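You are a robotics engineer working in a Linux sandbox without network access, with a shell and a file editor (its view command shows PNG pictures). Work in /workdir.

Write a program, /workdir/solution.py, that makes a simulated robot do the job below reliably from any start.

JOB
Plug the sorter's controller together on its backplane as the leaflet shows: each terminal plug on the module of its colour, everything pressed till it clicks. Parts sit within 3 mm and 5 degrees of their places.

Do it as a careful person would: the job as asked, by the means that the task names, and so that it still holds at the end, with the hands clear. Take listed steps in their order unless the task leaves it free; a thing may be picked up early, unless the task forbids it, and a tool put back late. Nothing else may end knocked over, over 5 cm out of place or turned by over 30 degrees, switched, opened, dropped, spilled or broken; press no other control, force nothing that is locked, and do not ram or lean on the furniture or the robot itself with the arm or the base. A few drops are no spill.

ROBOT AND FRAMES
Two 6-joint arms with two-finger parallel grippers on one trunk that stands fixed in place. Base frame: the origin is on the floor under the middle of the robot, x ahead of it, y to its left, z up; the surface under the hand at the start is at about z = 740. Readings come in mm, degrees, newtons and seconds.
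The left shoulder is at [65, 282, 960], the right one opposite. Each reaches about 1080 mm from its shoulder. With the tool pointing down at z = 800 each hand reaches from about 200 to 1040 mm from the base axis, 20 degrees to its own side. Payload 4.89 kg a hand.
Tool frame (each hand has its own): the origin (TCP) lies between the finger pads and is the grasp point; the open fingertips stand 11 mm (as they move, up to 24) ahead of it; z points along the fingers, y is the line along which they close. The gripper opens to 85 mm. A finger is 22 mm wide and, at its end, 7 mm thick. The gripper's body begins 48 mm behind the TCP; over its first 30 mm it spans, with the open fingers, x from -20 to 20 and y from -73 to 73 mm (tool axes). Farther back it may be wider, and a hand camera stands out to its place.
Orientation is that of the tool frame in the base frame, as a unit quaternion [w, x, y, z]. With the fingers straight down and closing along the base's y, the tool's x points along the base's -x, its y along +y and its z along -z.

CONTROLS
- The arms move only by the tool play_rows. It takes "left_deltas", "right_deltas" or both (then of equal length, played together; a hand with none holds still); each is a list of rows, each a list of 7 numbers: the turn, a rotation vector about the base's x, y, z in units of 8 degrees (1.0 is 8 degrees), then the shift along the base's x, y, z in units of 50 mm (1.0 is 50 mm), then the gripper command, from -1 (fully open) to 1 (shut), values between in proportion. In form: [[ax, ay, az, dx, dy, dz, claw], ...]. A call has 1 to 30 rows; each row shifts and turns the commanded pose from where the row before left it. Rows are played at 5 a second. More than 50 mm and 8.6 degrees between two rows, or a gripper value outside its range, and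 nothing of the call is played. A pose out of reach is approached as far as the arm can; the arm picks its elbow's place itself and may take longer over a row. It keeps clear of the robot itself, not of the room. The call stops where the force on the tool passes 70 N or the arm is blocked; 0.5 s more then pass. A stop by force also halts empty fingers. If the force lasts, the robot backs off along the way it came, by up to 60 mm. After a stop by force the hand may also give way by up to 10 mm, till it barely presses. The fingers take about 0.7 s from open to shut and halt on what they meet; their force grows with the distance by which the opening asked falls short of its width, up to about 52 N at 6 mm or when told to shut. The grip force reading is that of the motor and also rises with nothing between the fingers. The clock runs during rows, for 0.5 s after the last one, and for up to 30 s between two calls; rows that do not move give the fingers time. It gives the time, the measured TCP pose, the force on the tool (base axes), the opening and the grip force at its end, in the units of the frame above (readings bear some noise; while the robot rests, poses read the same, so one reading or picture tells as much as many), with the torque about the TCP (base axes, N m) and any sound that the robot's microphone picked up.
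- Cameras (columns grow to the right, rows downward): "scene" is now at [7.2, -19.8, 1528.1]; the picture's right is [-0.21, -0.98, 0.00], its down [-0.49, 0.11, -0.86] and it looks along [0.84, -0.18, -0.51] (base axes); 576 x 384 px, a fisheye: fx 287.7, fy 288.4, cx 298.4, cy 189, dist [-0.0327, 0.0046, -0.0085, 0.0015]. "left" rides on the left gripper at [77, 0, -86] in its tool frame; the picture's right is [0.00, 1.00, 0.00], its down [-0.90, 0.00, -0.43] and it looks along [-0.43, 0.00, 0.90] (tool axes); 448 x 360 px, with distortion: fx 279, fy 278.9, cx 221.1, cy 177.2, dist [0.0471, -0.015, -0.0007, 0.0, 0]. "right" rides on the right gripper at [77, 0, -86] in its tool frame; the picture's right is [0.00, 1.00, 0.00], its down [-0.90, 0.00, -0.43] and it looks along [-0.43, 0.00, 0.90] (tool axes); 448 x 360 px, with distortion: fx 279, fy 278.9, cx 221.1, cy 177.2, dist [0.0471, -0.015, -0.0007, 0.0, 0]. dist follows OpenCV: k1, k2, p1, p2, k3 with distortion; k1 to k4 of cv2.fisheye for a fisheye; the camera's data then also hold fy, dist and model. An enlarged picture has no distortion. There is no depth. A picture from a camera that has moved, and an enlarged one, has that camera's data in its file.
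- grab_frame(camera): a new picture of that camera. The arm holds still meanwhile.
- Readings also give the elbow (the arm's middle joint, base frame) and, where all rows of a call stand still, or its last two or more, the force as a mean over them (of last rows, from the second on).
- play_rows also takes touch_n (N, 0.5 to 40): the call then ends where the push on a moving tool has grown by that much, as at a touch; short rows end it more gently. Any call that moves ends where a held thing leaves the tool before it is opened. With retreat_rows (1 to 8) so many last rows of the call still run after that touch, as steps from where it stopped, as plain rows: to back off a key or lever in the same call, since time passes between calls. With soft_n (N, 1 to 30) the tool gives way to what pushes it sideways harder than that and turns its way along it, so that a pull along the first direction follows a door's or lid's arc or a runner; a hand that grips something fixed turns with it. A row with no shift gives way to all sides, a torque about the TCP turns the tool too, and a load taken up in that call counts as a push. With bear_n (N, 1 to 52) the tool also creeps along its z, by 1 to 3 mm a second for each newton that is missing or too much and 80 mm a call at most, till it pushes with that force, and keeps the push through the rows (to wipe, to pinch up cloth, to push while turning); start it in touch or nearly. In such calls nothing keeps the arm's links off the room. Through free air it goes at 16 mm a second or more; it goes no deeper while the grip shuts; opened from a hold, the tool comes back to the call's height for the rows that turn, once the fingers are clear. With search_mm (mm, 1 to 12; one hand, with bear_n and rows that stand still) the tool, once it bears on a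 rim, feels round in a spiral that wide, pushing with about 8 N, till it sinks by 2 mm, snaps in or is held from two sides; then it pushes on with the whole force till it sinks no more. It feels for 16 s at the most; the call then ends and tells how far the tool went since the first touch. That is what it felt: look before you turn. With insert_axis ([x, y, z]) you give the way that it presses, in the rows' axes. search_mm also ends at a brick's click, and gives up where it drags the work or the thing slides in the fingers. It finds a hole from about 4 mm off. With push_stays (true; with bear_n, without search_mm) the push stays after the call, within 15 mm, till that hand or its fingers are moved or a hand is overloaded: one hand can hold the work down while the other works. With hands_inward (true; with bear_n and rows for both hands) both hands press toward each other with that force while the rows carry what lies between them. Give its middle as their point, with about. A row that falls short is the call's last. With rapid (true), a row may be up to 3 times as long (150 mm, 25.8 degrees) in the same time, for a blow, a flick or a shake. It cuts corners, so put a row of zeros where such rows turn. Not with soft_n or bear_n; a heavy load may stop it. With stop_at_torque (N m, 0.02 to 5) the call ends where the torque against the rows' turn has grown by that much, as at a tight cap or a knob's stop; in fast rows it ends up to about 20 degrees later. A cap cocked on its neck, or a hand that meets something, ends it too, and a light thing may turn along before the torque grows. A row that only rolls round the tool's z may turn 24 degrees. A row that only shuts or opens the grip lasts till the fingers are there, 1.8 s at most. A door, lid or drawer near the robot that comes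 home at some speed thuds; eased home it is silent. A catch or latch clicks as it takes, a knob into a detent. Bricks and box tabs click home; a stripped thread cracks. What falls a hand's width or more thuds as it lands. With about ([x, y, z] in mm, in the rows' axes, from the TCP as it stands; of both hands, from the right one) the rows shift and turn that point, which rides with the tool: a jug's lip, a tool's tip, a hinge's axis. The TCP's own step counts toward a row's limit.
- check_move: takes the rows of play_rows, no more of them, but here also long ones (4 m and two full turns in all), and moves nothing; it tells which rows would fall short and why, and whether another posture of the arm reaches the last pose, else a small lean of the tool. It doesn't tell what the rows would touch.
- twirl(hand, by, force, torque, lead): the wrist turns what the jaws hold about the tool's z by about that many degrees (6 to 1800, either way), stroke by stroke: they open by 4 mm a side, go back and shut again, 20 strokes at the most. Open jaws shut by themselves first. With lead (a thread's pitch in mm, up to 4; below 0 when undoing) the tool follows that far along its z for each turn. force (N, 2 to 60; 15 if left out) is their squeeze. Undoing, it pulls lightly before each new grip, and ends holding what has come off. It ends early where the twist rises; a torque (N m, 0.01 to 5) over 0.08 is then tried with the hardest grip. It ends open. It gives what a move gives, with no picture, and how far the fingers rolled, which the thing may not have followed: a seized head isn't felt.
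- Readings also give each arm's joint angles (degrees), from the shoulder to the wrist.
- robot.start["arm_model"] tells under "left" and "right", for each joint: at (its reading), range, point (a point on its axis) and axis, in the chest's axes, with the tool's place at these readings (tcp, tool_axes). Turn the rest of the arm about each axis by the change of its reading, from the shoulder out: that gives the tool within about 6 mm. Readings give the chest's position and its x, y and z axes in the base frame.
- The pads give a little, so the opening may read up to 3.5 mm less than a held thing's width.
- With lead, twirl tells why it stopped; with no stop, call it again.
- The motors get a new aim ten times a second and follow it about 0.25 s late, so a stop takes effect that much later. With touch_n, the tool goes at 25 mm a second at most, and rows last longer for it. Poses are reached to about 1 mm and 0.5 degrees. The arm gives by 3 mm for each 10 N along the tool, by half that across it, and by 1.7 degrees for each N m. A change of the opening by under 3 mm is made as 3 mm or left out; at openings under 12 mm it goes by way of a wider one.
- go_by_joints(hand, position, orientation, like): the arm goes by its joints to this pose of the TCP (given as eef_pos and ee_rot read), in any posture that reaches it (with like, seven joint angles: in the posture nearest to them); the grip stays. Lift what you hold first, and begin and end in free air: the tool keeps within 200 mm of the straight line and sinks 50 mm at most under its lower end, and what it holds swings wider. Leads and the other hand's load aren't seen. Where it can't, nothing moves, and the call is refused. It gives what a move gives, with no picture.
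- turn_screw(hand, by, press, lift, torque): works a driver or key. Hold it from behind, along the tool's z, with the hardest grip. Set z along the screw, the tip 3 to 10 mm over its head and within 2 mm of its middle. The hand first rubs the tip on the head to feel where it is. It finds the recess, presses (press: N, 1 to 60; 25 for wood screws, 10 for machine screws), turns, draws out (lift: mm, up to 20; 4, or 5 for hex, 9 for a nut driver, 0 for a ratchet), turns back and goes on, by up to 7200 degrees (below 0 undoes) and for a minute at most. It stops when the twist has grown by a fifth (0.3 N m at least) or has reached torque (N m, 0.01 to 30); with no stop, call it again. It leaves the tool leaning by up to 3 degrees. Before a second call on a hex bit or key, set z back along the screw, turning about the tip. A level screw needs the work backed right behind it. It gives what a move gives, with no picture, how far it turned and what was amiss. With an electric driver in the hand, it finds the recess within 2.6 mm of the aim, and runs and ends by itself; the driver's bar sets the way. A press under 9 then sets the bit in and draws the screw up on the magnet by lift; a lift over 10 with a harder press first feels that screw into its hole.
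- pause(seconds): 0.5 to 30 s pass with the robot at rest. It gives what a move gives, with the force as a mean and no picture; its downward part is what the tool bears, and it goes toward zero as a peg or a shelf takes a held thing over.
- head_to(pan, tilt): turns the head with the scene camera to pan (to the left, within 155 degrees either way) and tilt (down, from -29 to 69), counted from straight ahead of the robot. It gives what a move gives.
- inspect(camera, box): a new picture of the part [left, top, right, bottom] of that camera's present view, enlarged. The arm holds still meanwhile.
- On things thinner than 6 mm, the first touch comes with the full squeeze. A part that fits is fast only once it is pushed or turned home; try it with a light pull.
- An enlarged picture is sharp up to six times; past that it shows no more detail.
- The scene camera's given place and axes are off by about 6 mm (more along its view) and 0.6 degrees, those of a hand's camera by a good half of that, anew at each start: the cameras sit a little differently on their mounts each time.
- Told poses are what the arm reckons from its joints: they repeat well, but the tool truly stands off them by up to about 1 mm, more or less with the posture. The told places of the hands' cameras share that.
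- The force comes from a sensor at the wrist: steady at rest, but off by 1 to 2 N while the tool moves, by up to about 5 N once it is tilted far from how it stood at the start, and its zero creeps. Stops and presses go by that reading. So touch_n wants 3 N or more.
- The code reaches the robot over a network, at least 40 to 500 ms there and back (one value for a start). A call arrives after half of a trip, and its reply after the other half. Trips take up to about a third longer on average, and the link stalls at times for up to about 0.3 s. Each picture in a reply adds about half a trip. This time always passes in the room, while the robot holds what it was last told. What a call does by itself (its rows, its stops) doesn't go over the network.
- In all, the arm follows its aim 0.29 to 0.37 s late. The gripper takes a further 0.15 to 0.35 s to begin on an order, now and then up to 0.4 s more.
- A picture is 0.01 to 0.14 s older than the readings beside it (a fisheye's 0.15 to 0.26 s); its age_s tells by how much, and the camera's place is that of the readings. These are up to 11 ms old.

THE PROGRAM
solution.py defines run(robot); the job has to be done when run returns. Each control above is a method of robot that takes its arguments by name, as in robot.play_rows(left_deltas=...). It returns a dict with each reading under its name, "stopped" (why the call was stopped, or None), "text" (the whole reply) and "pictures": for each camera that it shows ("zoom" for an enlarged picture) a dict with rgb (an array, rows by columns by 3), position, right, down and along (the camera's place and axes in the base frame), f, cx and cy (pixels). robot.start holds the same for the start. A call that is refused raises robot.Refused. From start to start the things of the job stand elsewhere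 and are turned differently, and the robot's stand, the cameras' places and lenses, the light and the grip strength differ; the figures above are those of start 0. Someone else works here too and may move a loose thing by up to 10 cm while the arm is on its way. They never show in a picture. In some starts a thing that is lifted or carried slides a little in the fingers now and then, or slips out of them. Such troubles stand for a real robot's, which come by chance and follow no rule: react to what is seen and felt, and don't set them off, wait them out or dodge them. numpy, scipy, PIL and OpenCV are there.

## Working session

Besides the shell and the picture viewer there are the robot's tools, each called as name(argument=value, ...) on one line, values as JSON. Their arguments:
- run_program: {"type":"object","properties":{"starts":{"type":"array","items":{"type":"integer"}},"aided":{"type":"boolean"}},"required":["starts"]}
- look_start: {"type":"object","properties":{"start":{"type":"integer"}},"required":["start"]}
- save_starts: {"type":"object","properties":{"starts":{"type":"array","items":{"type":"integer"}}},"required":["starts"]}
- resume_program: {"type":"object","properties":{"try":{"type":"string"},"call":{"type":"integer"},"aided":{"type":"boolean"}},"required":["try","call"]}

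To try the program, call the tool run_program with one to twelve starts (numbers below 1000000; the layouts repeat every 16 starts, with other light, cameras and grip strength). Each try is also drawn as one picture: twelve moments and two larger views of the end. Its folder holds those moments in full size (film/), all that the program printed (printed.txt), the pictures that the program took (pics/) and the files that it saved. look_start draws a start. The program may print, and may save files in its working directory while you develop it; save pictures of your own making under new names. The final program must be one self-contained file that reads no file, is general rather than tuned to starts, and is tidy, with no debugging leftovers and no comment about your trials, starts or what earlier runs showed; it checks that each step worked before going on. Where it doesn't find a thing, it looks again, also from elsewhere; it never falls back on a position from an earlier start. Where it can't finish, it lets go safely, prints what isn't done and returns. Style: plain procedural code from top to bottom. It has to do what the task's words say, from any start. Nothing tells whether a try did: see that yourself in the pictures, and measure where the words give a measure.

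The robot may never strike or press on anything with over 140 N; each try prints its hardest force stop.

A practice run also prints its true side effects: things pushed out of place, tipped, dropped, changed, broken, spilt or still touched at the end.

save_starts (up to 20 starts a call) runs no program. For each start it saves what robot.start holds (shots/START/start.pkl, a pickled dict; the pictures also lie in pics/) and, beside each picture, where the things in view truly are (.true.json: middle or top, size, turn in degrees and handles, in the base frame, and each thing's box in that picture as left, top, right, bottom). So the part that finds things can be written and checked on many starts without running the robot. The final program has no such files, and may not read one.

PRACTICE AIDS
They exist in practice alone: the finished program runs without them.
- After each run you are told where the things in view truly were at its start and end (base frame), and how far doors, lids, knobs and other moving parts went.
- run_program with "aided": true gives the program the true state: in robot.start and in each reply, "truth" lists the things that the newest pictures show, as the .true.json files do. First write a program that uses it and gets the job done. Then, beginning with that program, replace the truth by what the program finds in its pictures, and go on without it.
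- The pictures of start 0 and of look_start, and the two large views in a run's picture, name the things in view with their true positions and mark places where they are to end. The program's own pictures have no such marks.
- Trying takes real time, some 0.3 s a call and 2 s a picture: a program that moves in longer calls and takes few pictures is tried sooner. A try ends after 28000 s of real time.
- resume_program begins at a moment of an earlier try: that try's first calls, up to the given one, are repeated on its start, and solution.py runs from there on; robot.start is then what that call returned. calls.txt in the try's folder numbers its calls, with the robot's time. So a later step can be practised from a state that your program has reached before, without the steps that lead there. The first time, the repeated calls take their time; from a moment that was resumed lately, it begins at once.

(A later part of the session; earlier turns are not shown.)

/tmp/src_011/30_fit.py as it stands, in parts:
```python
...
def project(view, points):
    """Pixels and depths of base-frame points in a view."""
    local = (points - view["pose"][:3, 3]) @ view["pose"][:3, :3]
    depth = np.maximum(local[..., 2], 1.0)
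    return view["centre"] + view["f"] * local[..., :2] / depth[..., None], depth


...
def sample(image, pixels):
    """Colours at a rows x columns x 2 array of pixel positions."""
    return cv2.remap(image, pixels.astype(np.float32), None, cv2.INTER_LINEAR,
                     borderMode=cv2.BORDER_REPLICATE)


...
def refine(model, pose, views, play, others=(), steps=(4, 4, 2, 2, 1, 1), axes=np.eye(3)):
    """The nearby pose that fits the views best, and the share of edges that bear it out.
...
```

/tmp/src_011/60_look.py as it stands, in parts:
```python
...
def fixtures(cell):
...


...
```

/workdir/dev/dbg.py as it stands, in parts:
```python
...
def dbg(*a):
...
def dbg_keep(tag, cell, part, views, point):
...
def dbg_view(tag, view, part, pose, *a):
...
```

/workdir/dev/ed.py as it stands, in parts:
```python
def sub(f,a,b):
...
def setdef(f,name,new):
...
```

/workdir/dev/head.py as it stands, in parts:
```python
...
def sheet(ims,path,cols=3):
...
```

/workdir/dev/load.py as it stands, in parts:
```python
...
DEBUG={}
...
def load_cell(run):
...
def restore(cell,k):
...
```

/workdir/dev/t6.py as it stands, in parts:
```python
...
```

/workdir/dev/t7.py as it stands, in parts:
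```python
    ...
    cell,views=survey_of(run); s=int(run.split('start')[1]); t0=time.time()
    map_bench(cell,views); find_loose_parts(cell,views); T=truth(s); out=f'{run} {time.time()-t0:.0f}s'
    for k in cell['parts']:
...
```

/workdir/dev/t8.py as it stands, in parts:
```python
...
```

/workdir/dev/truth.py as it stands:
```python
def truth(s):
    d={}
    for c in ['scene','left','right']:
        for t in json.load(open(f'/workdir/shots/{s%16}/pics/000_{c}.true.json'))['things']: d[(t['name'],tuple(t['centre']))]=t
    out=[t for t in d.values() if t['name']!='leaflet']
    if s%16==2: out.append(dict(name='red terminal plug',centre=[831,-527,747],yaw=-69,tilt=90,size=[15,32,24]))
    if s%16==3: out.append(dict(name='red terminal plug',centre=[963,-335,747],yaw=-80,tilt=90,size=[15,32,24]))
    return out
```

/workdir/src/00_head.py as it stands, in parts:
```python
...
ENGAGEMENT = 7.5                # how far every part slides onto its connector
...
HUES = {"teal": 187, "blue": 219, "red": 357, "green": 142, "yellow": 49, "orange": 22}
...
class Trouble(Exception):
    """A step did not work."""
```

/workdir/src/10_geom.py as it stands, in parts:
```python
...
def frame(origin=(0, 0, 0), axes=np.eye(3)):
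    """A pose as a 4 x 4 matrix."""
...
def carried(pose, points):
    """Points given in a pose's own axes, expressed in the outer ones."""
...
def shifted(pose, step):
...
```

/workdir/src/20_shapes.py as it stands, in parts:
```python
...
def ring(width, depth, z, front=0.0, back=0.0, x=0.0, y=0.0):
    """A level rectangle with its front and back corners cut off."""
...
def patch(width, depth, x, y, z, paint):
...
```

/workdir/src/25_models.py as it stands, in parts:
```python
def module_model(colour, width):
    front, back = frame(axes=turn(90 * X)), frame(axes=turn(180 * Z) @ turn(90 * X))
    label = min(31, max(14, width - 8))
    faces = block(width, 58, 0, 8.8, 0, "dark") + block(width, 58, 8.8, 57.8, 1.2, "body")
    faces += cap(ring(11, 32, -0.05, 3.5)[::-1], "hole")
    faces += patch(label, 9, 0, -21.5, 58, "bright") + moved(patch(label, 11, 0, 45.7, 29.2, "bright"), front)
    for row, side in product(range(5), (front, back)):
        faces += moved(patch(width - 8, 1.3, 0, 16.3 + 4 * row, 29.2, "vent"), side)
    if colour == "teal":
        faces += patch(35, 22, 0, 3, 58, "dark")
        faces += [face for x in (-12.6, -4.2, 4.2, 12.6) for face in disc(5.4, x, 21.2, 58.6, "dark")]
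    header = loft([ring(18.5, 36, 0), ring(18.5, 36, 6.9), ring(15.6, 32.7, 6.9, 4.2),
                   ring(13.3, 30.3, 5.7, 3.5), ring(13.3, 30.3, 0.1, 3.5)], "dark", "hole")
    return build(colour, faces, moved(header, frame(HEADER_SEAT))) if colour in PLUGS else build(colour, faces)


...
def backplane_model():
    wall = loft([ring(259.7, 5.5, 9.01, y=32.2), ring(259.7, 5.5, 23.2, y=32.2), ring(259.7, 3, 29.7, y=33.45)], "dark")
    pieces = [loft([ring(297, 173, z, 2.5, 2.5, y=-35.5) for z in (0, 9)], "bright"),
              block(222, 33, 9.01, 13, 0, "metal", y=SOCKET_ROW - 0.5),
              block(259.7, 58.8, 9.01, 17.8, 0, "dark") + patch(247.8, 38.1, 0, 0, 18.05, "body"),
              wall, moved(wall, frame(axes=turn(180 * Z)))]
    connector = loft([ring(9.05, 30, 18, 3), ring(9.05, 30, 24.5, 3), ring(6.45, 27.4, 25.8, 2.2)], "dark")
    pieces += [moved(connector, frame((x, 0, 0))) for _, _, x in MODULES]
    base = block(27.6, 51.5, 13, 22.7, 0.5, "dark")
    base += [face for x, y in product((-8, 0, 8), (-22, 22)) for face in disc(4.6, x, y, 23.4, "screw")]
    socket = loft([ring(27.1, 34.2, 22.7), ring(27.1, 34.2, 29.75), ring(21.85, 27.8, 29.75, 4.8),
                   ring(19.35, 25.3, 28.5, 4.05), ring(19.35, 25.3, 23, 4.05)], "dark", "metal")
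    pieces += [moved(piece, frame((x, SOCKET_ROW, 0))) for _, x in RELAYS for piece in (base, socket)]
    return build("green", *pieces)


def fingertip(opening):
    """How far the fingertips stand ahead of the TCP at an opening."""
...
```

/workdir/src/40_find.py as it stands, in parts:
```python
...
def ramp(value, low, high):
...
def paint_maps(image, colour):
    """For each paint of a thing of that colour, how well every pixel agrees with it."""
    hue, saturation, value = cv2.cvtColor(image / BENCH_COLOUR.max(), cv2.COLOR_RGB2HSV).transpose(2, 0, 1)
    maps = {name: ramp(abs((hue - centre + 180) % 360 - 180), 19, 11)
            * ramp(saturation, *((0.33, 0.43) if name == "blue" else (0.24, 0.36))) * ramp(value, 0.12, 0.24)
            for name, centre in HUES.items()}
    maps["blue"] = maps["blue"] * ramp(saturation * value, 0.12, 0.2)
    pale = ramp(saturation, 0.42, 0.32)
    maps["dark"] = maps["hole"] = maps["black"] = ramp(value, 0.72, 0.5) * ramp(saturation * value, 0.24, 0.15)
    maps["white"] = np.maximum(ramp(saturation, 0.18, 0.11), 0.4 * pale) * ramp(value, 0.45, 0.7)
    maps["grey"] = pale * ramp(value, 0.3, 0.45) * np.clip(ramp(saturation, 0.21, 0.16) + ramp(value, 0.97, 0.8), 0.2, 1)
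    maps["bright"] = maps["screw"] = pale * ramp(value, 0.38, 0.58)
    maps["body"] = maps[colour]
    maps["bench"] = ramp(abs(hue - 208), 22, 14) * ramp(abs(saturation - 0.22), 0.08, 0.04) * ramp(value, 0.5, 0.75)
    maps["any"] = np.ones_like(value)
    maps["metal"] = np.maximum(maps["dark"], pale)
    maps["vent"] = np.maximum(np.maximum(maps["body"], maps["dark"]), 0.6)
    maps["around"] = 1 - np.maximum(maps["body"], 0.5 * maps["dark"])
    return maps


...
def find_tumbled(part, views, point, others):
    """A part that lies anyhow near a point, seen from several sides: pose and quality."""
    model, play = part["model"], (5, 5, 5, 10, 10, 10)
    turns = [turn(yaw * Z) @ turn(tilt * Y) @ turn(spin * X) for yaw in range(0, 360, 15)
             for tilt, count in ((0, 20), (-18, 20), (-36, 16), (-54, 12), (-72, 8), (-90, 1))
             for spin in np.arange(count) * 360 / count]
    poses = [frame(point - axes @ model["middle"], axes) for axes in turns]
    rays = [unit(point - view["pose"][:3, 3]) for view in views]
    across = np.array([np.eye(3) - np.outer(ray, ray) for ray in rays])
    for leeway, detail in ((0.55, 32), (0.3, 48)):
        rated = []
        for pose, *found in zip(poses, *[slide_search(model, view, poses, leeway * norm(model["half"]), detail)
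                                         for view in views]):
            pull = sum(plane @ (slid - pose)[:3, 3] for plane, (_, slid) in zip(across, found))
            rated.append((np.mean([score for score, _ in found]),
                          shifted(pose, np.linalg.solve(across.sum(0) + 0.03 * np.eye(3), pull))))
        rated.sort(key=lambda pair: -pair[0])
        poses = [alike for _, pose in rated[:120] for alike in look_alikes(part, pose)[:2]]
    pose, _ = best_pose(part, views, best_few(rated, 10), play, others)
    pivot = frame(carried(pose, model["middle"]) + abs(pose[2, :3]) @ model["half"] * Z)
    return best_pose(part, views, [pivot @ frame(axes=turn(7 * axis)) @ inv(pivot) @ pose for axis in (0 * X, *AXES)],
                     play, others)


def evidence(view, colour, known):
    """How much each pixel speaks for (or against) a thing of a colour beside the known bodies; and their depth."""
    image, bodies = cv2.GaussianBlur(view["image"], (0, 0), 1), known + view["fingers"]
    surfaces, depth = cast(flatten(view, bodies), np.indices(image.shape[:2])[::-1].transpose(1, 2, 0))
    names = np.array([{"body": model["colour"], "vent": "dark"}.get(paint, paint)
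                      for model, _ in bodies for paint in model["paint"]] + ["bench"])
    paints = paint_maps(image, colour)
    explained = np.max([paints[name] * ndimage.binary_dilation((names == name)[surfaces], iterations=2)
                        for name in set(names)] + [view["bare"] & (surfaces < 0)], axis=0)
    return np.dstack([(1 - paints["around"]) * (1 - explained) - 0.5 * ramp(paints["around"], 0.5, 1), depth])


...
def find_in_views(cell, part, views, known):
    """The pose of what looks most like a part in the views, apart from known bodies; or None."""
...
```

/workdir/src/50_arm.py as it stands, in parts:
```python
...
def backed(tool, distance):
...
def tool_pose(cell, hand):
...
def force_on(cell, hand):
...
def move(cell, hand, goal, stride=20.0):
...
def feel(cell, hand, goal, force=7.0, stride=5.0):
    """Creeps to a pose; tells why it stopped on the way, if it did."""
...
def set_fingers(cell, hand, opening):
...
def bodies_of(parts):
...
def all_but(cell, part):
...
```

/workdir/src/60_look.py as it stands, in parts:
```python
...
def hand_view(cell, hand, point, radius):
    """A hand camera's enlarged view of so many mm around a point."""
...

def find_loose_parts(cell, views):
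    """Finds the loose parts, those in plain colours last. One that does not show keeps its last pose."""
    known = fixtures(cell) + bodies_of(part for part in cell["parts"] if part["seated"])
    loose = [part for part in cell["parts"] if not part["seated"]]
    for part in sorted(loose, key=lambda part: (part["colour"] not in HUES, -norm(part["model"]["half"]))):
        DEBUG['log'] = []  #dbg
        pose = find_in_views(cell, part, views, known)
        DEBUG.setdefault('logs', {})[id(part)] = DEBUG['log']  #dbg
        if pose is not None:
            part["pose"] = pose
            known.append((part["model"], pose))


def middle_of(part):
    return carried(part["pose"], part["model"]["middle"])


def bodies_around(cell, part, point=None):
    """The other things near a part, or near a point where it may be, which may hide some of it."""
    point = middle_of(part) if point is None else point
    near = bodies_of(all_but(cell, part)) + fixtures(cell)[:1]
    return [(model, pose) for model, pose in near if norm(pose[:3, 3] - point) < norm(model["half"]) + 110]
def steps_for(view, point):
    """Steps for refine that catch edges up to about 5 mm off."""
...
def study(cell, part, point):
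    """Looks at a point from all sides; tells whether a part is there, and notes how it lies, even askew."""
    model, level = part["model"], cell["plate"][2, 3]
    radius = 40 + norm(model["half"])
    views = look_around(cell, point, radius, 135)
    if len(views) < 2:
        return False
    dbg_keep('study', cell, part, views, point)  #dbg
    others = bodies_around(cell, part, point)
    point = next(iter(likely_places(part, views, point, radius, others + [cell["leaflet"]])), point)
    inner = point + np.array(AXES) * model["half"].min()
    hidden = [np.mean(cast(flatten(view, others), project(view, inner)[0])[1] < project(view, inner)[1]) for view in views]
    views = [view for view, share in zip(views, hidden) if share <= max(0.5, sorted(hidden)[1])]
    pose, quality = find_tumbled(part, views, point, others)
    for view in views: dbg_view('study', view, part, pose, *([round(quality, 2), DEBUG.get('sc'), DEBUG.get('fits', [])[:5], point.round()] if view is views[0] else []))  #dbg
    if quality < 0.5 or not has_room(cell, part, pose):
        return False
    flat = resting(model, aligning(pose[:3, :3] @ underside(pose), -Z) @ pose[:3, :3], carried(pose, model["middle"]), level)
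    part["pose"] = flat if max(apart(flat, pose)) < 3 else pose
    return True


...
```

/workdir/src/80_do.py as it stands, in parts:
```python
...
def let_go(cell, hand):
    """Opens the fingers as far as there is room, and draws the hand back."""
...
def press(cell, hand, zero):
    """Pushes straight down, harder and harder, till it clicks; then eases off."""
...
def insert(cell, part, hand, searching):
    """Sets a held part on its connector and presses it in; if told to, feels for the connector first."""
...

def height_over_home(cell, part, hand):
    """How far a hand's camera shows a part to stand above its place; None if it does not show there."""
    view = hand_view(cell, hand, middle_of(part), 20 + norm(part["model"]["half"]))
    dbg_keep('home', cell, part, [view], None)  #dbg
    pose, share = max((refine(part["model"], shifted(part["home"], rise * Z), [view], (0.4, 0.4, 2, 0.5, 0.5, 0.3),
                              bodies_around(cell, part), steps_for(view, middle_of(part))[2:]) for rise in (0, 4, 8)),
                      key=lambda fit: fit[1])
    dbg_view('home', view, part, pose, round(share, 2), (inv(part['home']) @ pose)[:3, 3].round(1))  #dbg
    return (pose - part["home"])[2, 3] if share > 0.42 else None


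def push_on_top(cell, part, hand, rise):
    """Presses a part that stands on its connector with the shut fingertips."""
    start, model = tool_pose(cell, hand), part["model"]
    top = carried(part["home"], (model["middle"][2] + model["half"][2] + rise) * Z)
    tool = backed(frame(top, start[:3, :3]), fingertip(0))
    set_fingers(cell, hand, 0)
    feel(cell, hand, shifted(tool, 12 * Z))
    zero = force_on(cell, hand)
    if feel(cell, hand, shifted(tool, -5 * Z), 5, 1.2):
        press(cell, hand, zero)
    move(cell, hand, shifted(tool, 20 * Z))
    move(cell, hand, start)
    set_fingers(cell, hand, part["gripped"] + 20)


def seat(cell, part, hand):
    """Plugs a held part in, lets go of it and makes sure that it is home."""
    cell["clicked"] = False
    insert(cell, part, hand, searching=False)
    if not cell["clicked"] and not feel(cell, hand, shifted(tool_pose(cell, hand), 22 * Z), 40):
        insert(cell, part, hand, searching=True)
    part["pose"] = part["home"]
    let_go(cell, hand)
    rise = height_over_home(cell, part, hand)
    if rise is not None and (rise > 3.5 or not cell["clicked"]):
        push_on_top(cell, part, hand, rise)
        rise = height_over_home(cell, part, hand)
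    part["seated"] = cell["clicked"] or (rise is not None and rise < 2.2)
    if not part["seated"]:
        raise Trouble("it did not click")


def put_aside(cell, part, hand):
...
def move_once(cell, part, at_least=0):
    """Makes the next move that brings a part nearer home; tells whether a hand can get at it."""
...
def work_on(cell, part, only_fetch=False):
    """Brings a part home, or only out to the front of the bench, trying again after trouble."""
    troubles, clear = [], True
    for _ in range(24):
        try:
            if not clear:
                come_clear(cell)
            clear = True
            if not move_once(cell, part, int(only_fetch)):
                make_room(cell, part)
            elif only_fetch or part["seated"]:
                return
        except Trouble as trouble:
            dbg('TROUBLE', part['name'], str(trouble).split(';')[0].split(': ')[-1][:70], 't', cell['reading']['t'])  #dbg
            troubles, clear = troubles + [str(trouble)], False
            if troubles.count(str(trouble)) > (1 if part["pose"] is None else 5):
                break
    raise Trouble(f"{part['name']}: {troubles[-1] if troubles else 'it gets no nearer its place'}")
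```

View /tmp/v.png

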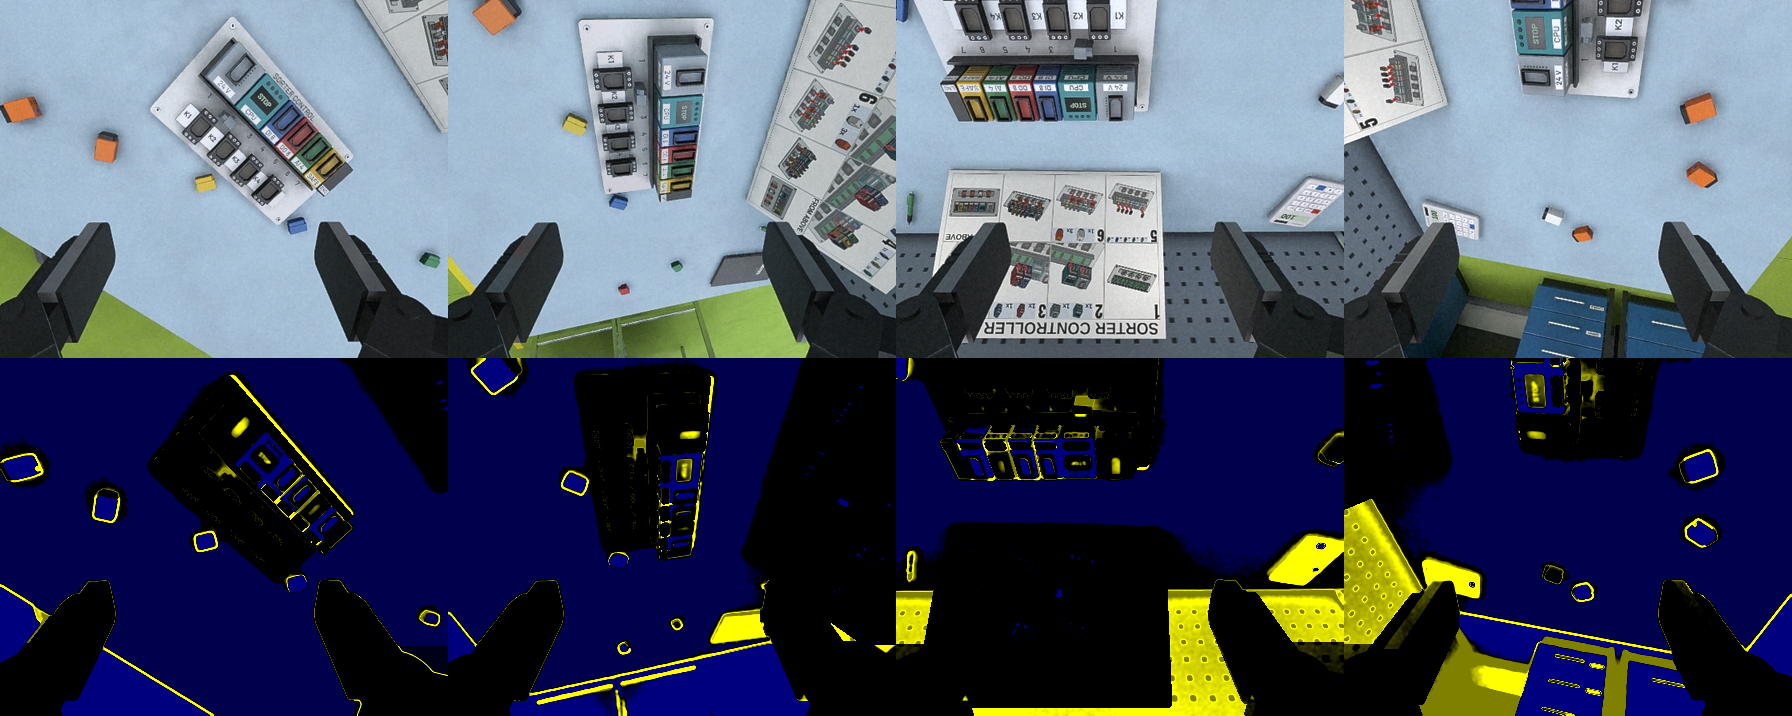

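```bash
cd /workdir; grep -H "held thing left" runs/0*/dbg.txt runs/0*/printed.txt 2>/dev/null| grep stopped: | sed 's/runs.//; s/the held thing left the tool//; s/.\(dbg\|printed\).txt: *stopped: stopped//' | cut -c1-150; python3 - <<'E'
exec(open('/workdir/dev/load.py').read())
cell=load_cell('013_start12')
k=[k for k in cell['kept'] if k['tag']=='study' and k['n']==103][0]
part,views,point=restore(cell,k)
ims=[]
for v in views[:4]:
    a,b=np.meshgrid(np.arange(-160,-60,.25),np.arange(80,0,-.25))
    px,_=project(v,carried(cell['plate'],np.dstack([a,b,0*a+9])))
    im=np.clip(sample(v['image'],px),0,255).astype('u1'); im[(80-51)*4,::4]=(255,0,0); im[(80-60)*4,::4]=(0,255,0); im[::4,46]=(255,0,0); ims.append(im)
sheet(ims,'/tmp/v.png',4)
E
```

```text
011_start32 in row 5 (left hand): ; the commanded pose is now the measured one t 160.5
011_start32 in row 11 (right hand): ; the commanded pose is now the measured one t 466.1
011_start32 in row 22 (left hand): ; the commanded pose is now the measured one t 1180.3
011_start32 in row 16 (left hand): ; the commanded pose is now the measured one t 1641.4
011_start5 in row 6 (left hand): ; the commanded pose is now the measured one t 287.1
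011_start5 in row 19 (left hand): ; the commanded pose is now the measured one t 1356.9
012_start7 in row 9 (left hand):  t 619.4 [717.7, -4.1, 874.2] 45.2
012_start7 in row 22 (left hand):  t 1399.0 [670.9, -141.4, 830.3] 45.2
012_start7 in row 11 (left hand):  t 1851.1 [941.8, 234.2, 808.6] 46.0
012_start7 in row 5 (right hand):  t 2320.7 [822.4, -259.9, 821.4] 19.2
012_start7 in row 27 (right hand):  t 2879.9 [756.6, -76.5, 875.5] 19.2
012_start7 in row 4 (right hand):  t 4275.4 [716.5, 169.5, 823.7] 14.8
013_start11 in row 17 (right hand):  t 360.2 [880.2, -217.8, 840.7] 45.1
013_start11 in row 24 (right hand):  t 644.5 [740.2, 1.0, 881.8] 46.0
013_start11 in row 7 (right hand):  t 793.5 [869.9, -433.6, 830.1] 46.0
013_start11 in row 15 (right hand):  t 1990.2 [717.6, -29.5, 811.2] 19.1
013_start11 in row 13 (right hand):  t 2143.7 [782.9, -171.9, 820.3] 19.1
013_start11 in row 10 (right hand):  t 2327.8 [625.6, -359.8, 810.2] 19.1
013_start11 in row 1 (left hand):  t 2906.1 [960.2, 438.5, 782.6] 15.1
013_start6 in row 14 (right hand):  t 1465.3 [715.1, -95.4, 811.1] 19.2
```

View /tmp/v.png

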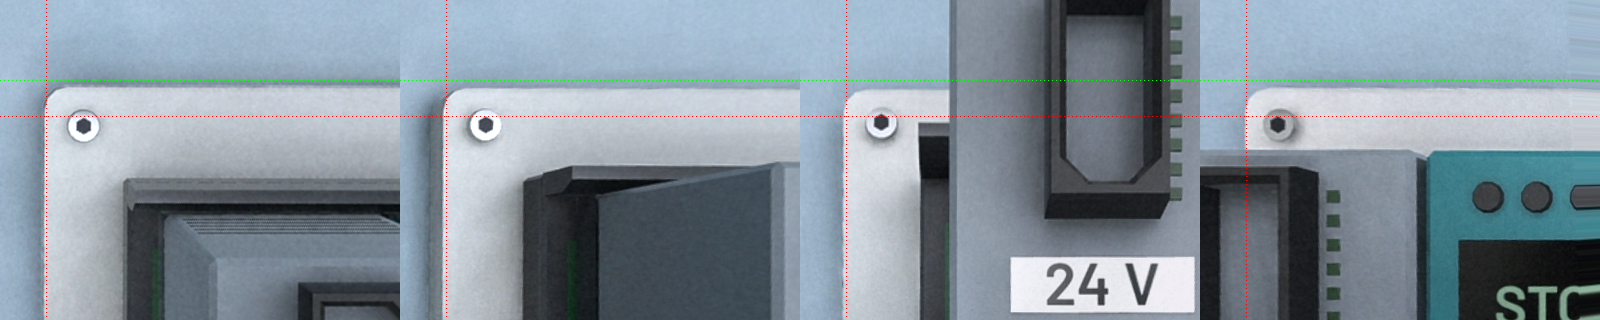

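```bash
cd /workdir; python3 - <<'E'
exec(open('/workdir/dev/ed.py').read())
sub('25_models.py','ring(297, 173, z, 2.5, 2.5, y=-35.5)','ring(297, 180, z, 2.5, 2.5, y=-32)')
sub('25_models.py','ring(13.3, 30.3, 0.1, 3.5)], "dark", "hole")','ring(13.3, 30.3, 0.1, 3.5)], "dark", "body")')
sub('25_models.py','patch(35, 22, 0, 3, 58, "dark")','patch(35, 22, 0, 3, 58, "metal")')
sub('25_models.py','[::-1], "hole")','[::-1], "dark")')
sub('40_find.py','maps["dark"] = maps["hole"] = maps["black"]','maps["dark"] = maps["black"]')
sub('60_look.py','''key=lambda part: (part["colour"] not in HUES, -norm(part["model"]["half"]))):''','''key=lambda part: (part["colour"] not in HUES, -norm(part["model"]["half"]), part["pose"] is None)):''')
sub('40_find.py','''    paints = paint_maps(image, colour)
    explained''','''    paints = paint_maps(image, colour)
    bright = image.max(2)[(names == "bright")[surfaces]]
    paints["bright"] = paints["bright"] * ramp(image.max(2) / np.median([100, *bright]), 0.65, 0.85)
    explained''')
E
python3 dev/t8.py 013s12v90; grep -A6 "SABOTAGE grey plug" runs/013_start{18,25}/dbg.txt runs/012*/dbg.txt | cut -c1-200
```

```text
grey plug [849.67493593  96.95160622 891.29248729]
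  votes [(np.float64(0.311), array([844.,  75., 762.])), (np.float64(0.023), array([848., -17., 758.])), (np.float64(0.022), array([848., -53., 758.]))]
runs/013_start18/dbg.txt:SABOTAGE grey plug 102
runs/013_start18/dbg.txt-TROUBLE grey plug dropped on purpose t 1800.8
runs/013_start18/dbg.txt-  votes [(0.11, array([654.,  78., 755.]))]
runs/013_start18/dbg.txt-  view 125 study 0.75 0.78 [(16084, 0.78, 0), (16111, 0.78, 0), (16112, 0.78, 0), (16113, 0.78, 0), (16113, 0.78, 0)] [654.  78. 755.]
runs/013_start18/dbg.txt- move grey plug right lean 45 skew 0 [654.  81. 748.] [692.  76. 741.] t 1855.8
runs/013_start18/dbg.txt-  track grey plug 0.87 [1.3 0.1]
runs/013_start18/dbg.txt-  view 130 take
```

View /tmp/v.png

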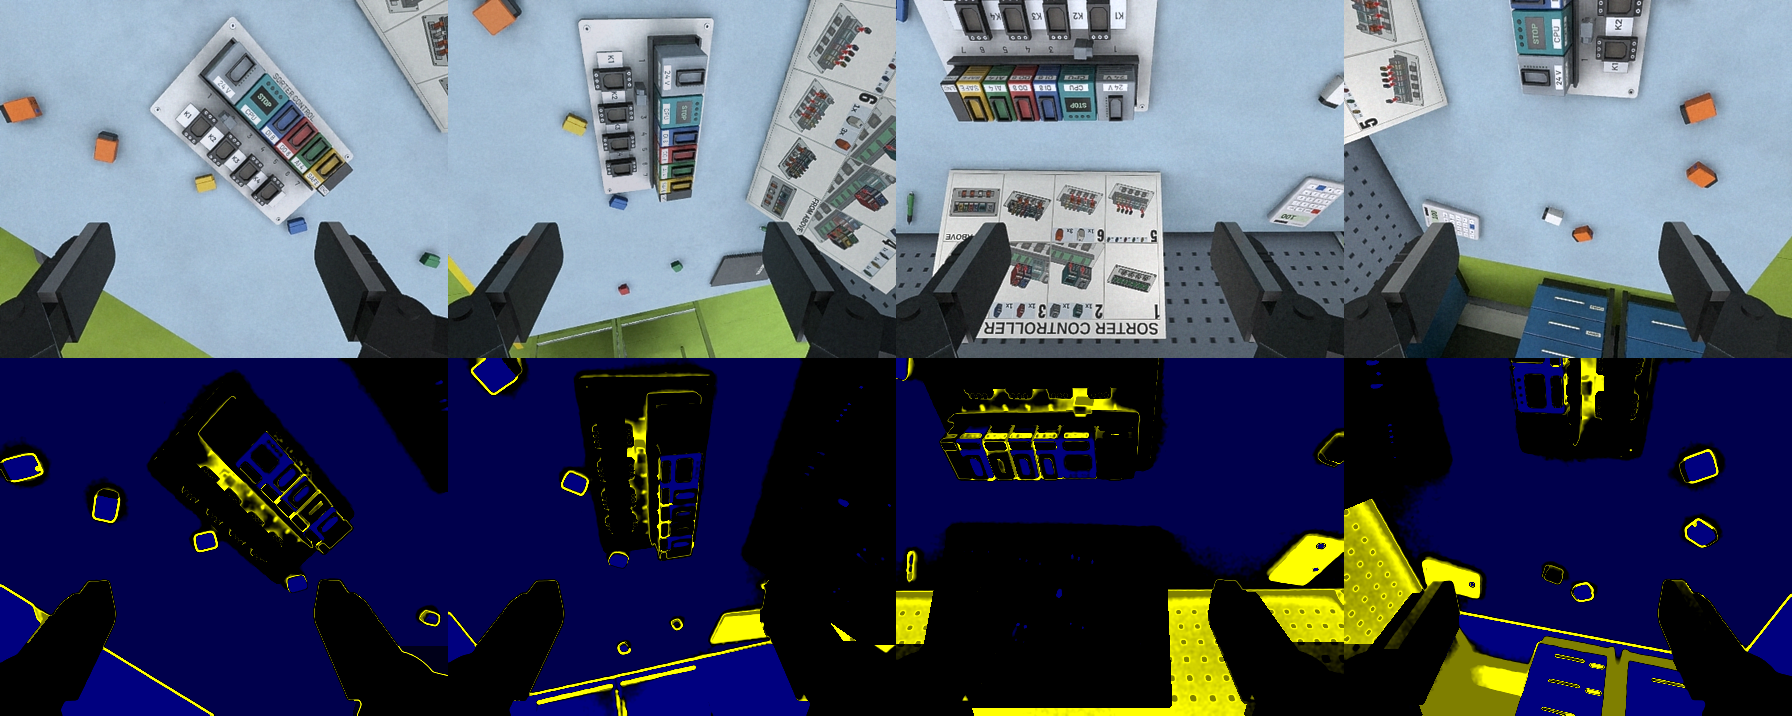

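```bash
cd /workdir; python3 - <<'E'
import re,glob,pickle,numpy as np
out=[]
for f in sorted(glob.glob('runs/01[23]*/dbg.txt')):
    cell=pickle.load(open(f[:-7]+'cell.pkl','rb'))
    K={k['n']:k for k in cell['kept'] if k['tag']=='study'}
    for l in open(f):
        w=l.split()
        if w[:1]==['view'] and w[2]=='study':
            k=K[int(w[1])]; p=k['parts'][k['part']]
            pt=np.array([float(x) for x in re.findall(r'-?\d+\.?\d*',l[l.rindex('['):])])
            d=min([np.linalg.norm(pt-t['centre']) for t in k['truth'] or [] if t['name'].startswith(p['colour']) and t['name'].endswith(p['sort'])]+[999])
            out.append((float(w[3]),float(w[4]),round(d),f.split('/')[1].replace('_start','s')+'v'+w[1],p['name']))
out.sort()
print(len(out))
for o in out:
    if o[0]<.7 or o[2]>22: print(*o)
E
```

```text
168
0.21 0.16 123 013s15v153 yellow plug
0.28 0.16 327 013s9v3 white relay
0.31 0.22 611 013s11v228 orange relay
0.32 0.26 412 013s12v154 grey plug
0.33 0.18 539 013s9v13 white relay
0.33 0.39 131 013s9v171 red plug
0.35 0.15 362 013s9v250 white relay
0.35 0.23 348 013s9v28 white relay
0.35 0.23 499 013s9v263 white relay
0.35 0.29 605 013s11v233 orange relay
0.36 0.16 361 013s9v238 white relay
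0.36 0.16 362 013s9v42 white relay
0.36 0.17 362 013s9v267 white relay
0.36 0.25 457 013s9v260 white relay
0.37 0.19 266 013s12v149 grey plug
0.37 0.19 361 013s9v47 white relay
0.37 0.33 415 013s12v131 grey plug
0.38 0.24 362 013s9v18 white relay
0.38 0.34 504 013s9v246 white relay
0.39 0.16 25 012s2v20 teal module
0.41 0.32 476 013s9v234 white relay
0.41 0.36 146 013s15v190 white relay
0.42 0.25 129 013s12v136 grey plug
0.42 0.27 366 013s9v8 white relay
0.42 0.34 160 013s12v99 grey plug
0.42 0.36 658 013s9v23 white relay
0.44 0.29 129 013s12v113 grey plug
0.45 0.3 266 013s12v126 grey plug
0.45 0.38 561 013s9v255 white relay
0.46 0.43 570 013s9v37 white relay
0.48 0.39 265 013s12v144 grey plug
0.48 0.49 116 013s15v193 white relay
0.48 0.49 461 013s9v243 white relay
0.5 0.33 537 013s18v137 grey plug
0.5 0.4 265 013s12v121 grey plug
0.5 0.44 103 013s12v94 grey plug
0.5 0.64 493 013s9v33 white relay
0.51 0.4 122 013s12v118 grey plug
0.51 0.42 112 013s12v90 grey plug
0.52 0.44 94 013s18v159 blue plug
0.52 0.47 118 013s12v141 grey plug
0.52 0.49 115 013s12v108 grey plug
0.53 0.77 122 013s12v164 blue plug
0.55 0.47 84 013s18v180 red plug
0.56 0.53 130 013s12v103 grey plug
0.59 0.37 23 013s13v145 black module
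0.6 0.39 23 013s13v122 black module
0.6 0.4 24 013s13v128 black module
0.62 0.4 23 013s13v106 black module
0.62 0.43 24 013s13v151 black module
0.64 0.54 11 013s18v58 blue module
0.65 0.49 22 013s13v160 black module
0.65 0.49 22 013s13v166 black module
0.65 0.54 24 012s7v22 teal module
0.66 0.55 24 012s7v17 teal module
0.67 0.62 9 013s18v40 blue module
0.68 0.62 21 013s13v71 green module
0.69 0.63 21 013s13v62 green module
0.69 0.66 10 013s18v49 blue module
0.73 0.71 23 013s25v14 grey module
0.75 0.82 29 013s12v5 grey module
0.81 0.86 999 012s7v149 red plug
0.84 0.88 999 013s25v174 white relay
0.87 0.86 999 013s25v155 orange relay
0.87 0.86 999 013s25v193 orange relay
```

```bash
cd /workdir; python3 - <<'E'
exec(open('/workdir/dev/ed.py').read())
sub('60_look.py','if quality < 0.5 or not has_room','if quality < 0.57 or not has_room')
sub('40_find.py','((0.55, 32), (0.3, 48))','((0.75, 32), (0.3, 48))')
setdef('60_look.py','find_loose_parts','''
def find_loose_parts(cell, views):
    """Finds the loose parts: those in plain colours last, and a lost one after its twins.

    One that does not show keeps its last pose.
    """
    known = fixtures(cell) + bodies_of(part for part in cell["parts"] if part["seated"])
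    loose = [part for part in cell["parts"] if not part["seated"]]
    loose.sort(key=lambda part: (part["colour"] not in HUES, -norm(part["model"]["half"]), part["pose"] is None))
    for part in loose:
        DEBUG['log'] = []  #dbg
        pose = find_in_views(cell, part, views, known)
        DEBUG.setdefault('logs', {})[id(part)] = DEBUG['log']  #dbg
        if pose is None:
            continue
        former, part["pose"] = part["pose"], pose
        known.append((part["model"], pose))
        for twin in all_but(cell, part):
            if twin["name"] == part["name"] and twin["pose"] is not None and norm(middle_of(twin) - middle_of(part)) < 15:
                twin["pose"] = former
''')
setdef('80_do.py','height_over_home','''
def stands_proud(cell, part, hand):
    """Whether a hand's camera shows a part to stand above its place."""
    view = hand_view(cell, hand, middle_of(part), 20 + norm(part["model"]["half"]))
    dbg_keep('home', cell, part, [view], None)  #dbg
    pose, share = max((refine(part["model"], shifted(part["home"], rise * Z), [view], (0.4, 0.4, 2, 0.5, 0.5, 0.3),
                              bodies_around(cell, part), steps_for(view, middle_of(part))[2:]) for rise in (0, 4, 8)),
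                      key=lambda fit: fit[1])
    dbg_view('home', view, part, pose, round(share, 2), (inv(part['home']) @ pose)[:3, 3].round(1))  #dbg
    return share > 0.42 and (pose - part["home"])[2, 3] > 3
''')
setdef('80_do.py','push_on_top','''
def push_on_top(cell, part, hand):
    """Presses a part that stands on its connector with the shut fingertips."""
    start, model = tool_pose(cell, hand), part["model"]
    top = carried(part["home"], (model["middle"][2] + model["half"][2]) * Z)
    tool = backed(frame(top, start[:3, :3]), fingertip(0))
    set_fingers(cell, hand, 0)
    feel(cell, hand, shifted(tool, (ENGAGEMENT + 10) * Z))
    zero = force_on(cell, hand)
    if feel(cell, hand, shifted(tool, -5 * Z), 5, 1.2):
        press(cell, hand, zero)
    move(cell, hand, shifted(tool, 25 * Z))
    move(cell, hand, start)
    set_fingers(cell, hand, part["gripped"] + 20)
''')
setdef('80_do.py','seat','''
def seat(cell, part, hand):
    """Plugs a held part in, lets go of it and makes sure that it is home."""
    cell["clicked"] = False
    insert(cell, part, hand, searching=False)
    if not cell["clicked"] and not feel(cell, hand, shifted(tool_pose(cell, hand), 22 * Z), 40):
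        insert(cell, part, hand, searching=True)
    engaged = (tool_pose(cell, hand) @ part["in hand"] - part["home"])[2, 3] < ENGAGEMENT - 1.5
    part.update({"pose": part["home"], "seated": cell["clicked"]})
    let_go(cell, hand)
    if stands_proud(cell, part, hand) if part["seated"] else engaged:
        cell["clicked"] = False
        push_on_top(cell, part, hand)
        part["seated"] |= cell["clicked"]
    if not part["seated"]:
        raise Trouble("it did not click")
''')
sub('80_do.py','''            clear = True
            if not move_once(cell, part, int(only_fetch)):
''','''            clear = True
            if not part["seated"] and not move_once(cell, part, int(only_fetch)):
''')
E
python3 build.py; python3 dev/t7.py 013_start15 013_start12; python3 dev/t6.py 012s2v20 013s12v5 013s18v125
```

```text
1753 lines
013_start15 20s | grey module 0.77/0.9 0.48/1.0
   !! black module off 24 [604. 129. 769.] | black module 0.65/1.0 0.49/1.0 | grey plug 0.78/1.0 0.51/1.0 | white relay 0.69/1.0 0.43/1.0
013_start12 19s | grey module 0.70/1.0 0.43/0.9 | black module 0.82/1.0 | grey plug 0.76/1.0 0.46/1.0 | white relay 0.70/1.0 0.50/0.6
012s2v20 [856. -11. 819.] 0.7 [(25271, np.float64(0.65), 0)] [(29036, np.float64(0.46), 180)] [844.1 -12.4 802. ] 1.0 [([845.0, -13.0, 799.0], 0)] 0 15
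013s12v5 [792. 302. 770.] 0.75 [(23525, np.float64(0.81), 0)] [(24251, np.float64(0.72), 180)] [790.  273.9 765.4] 90.0 [([790.0, 274.0, 765.0], 90)] 0 19
013s18v125 [654.  78. 755.] 0.75 [(16084, np.float64(0.78), 0)] [(16621, np.float64(0.68), 180)] [653.8  80.7 748.9] 91.0 [([654.0, 79.0, 747.0], 90)] 0 14
```

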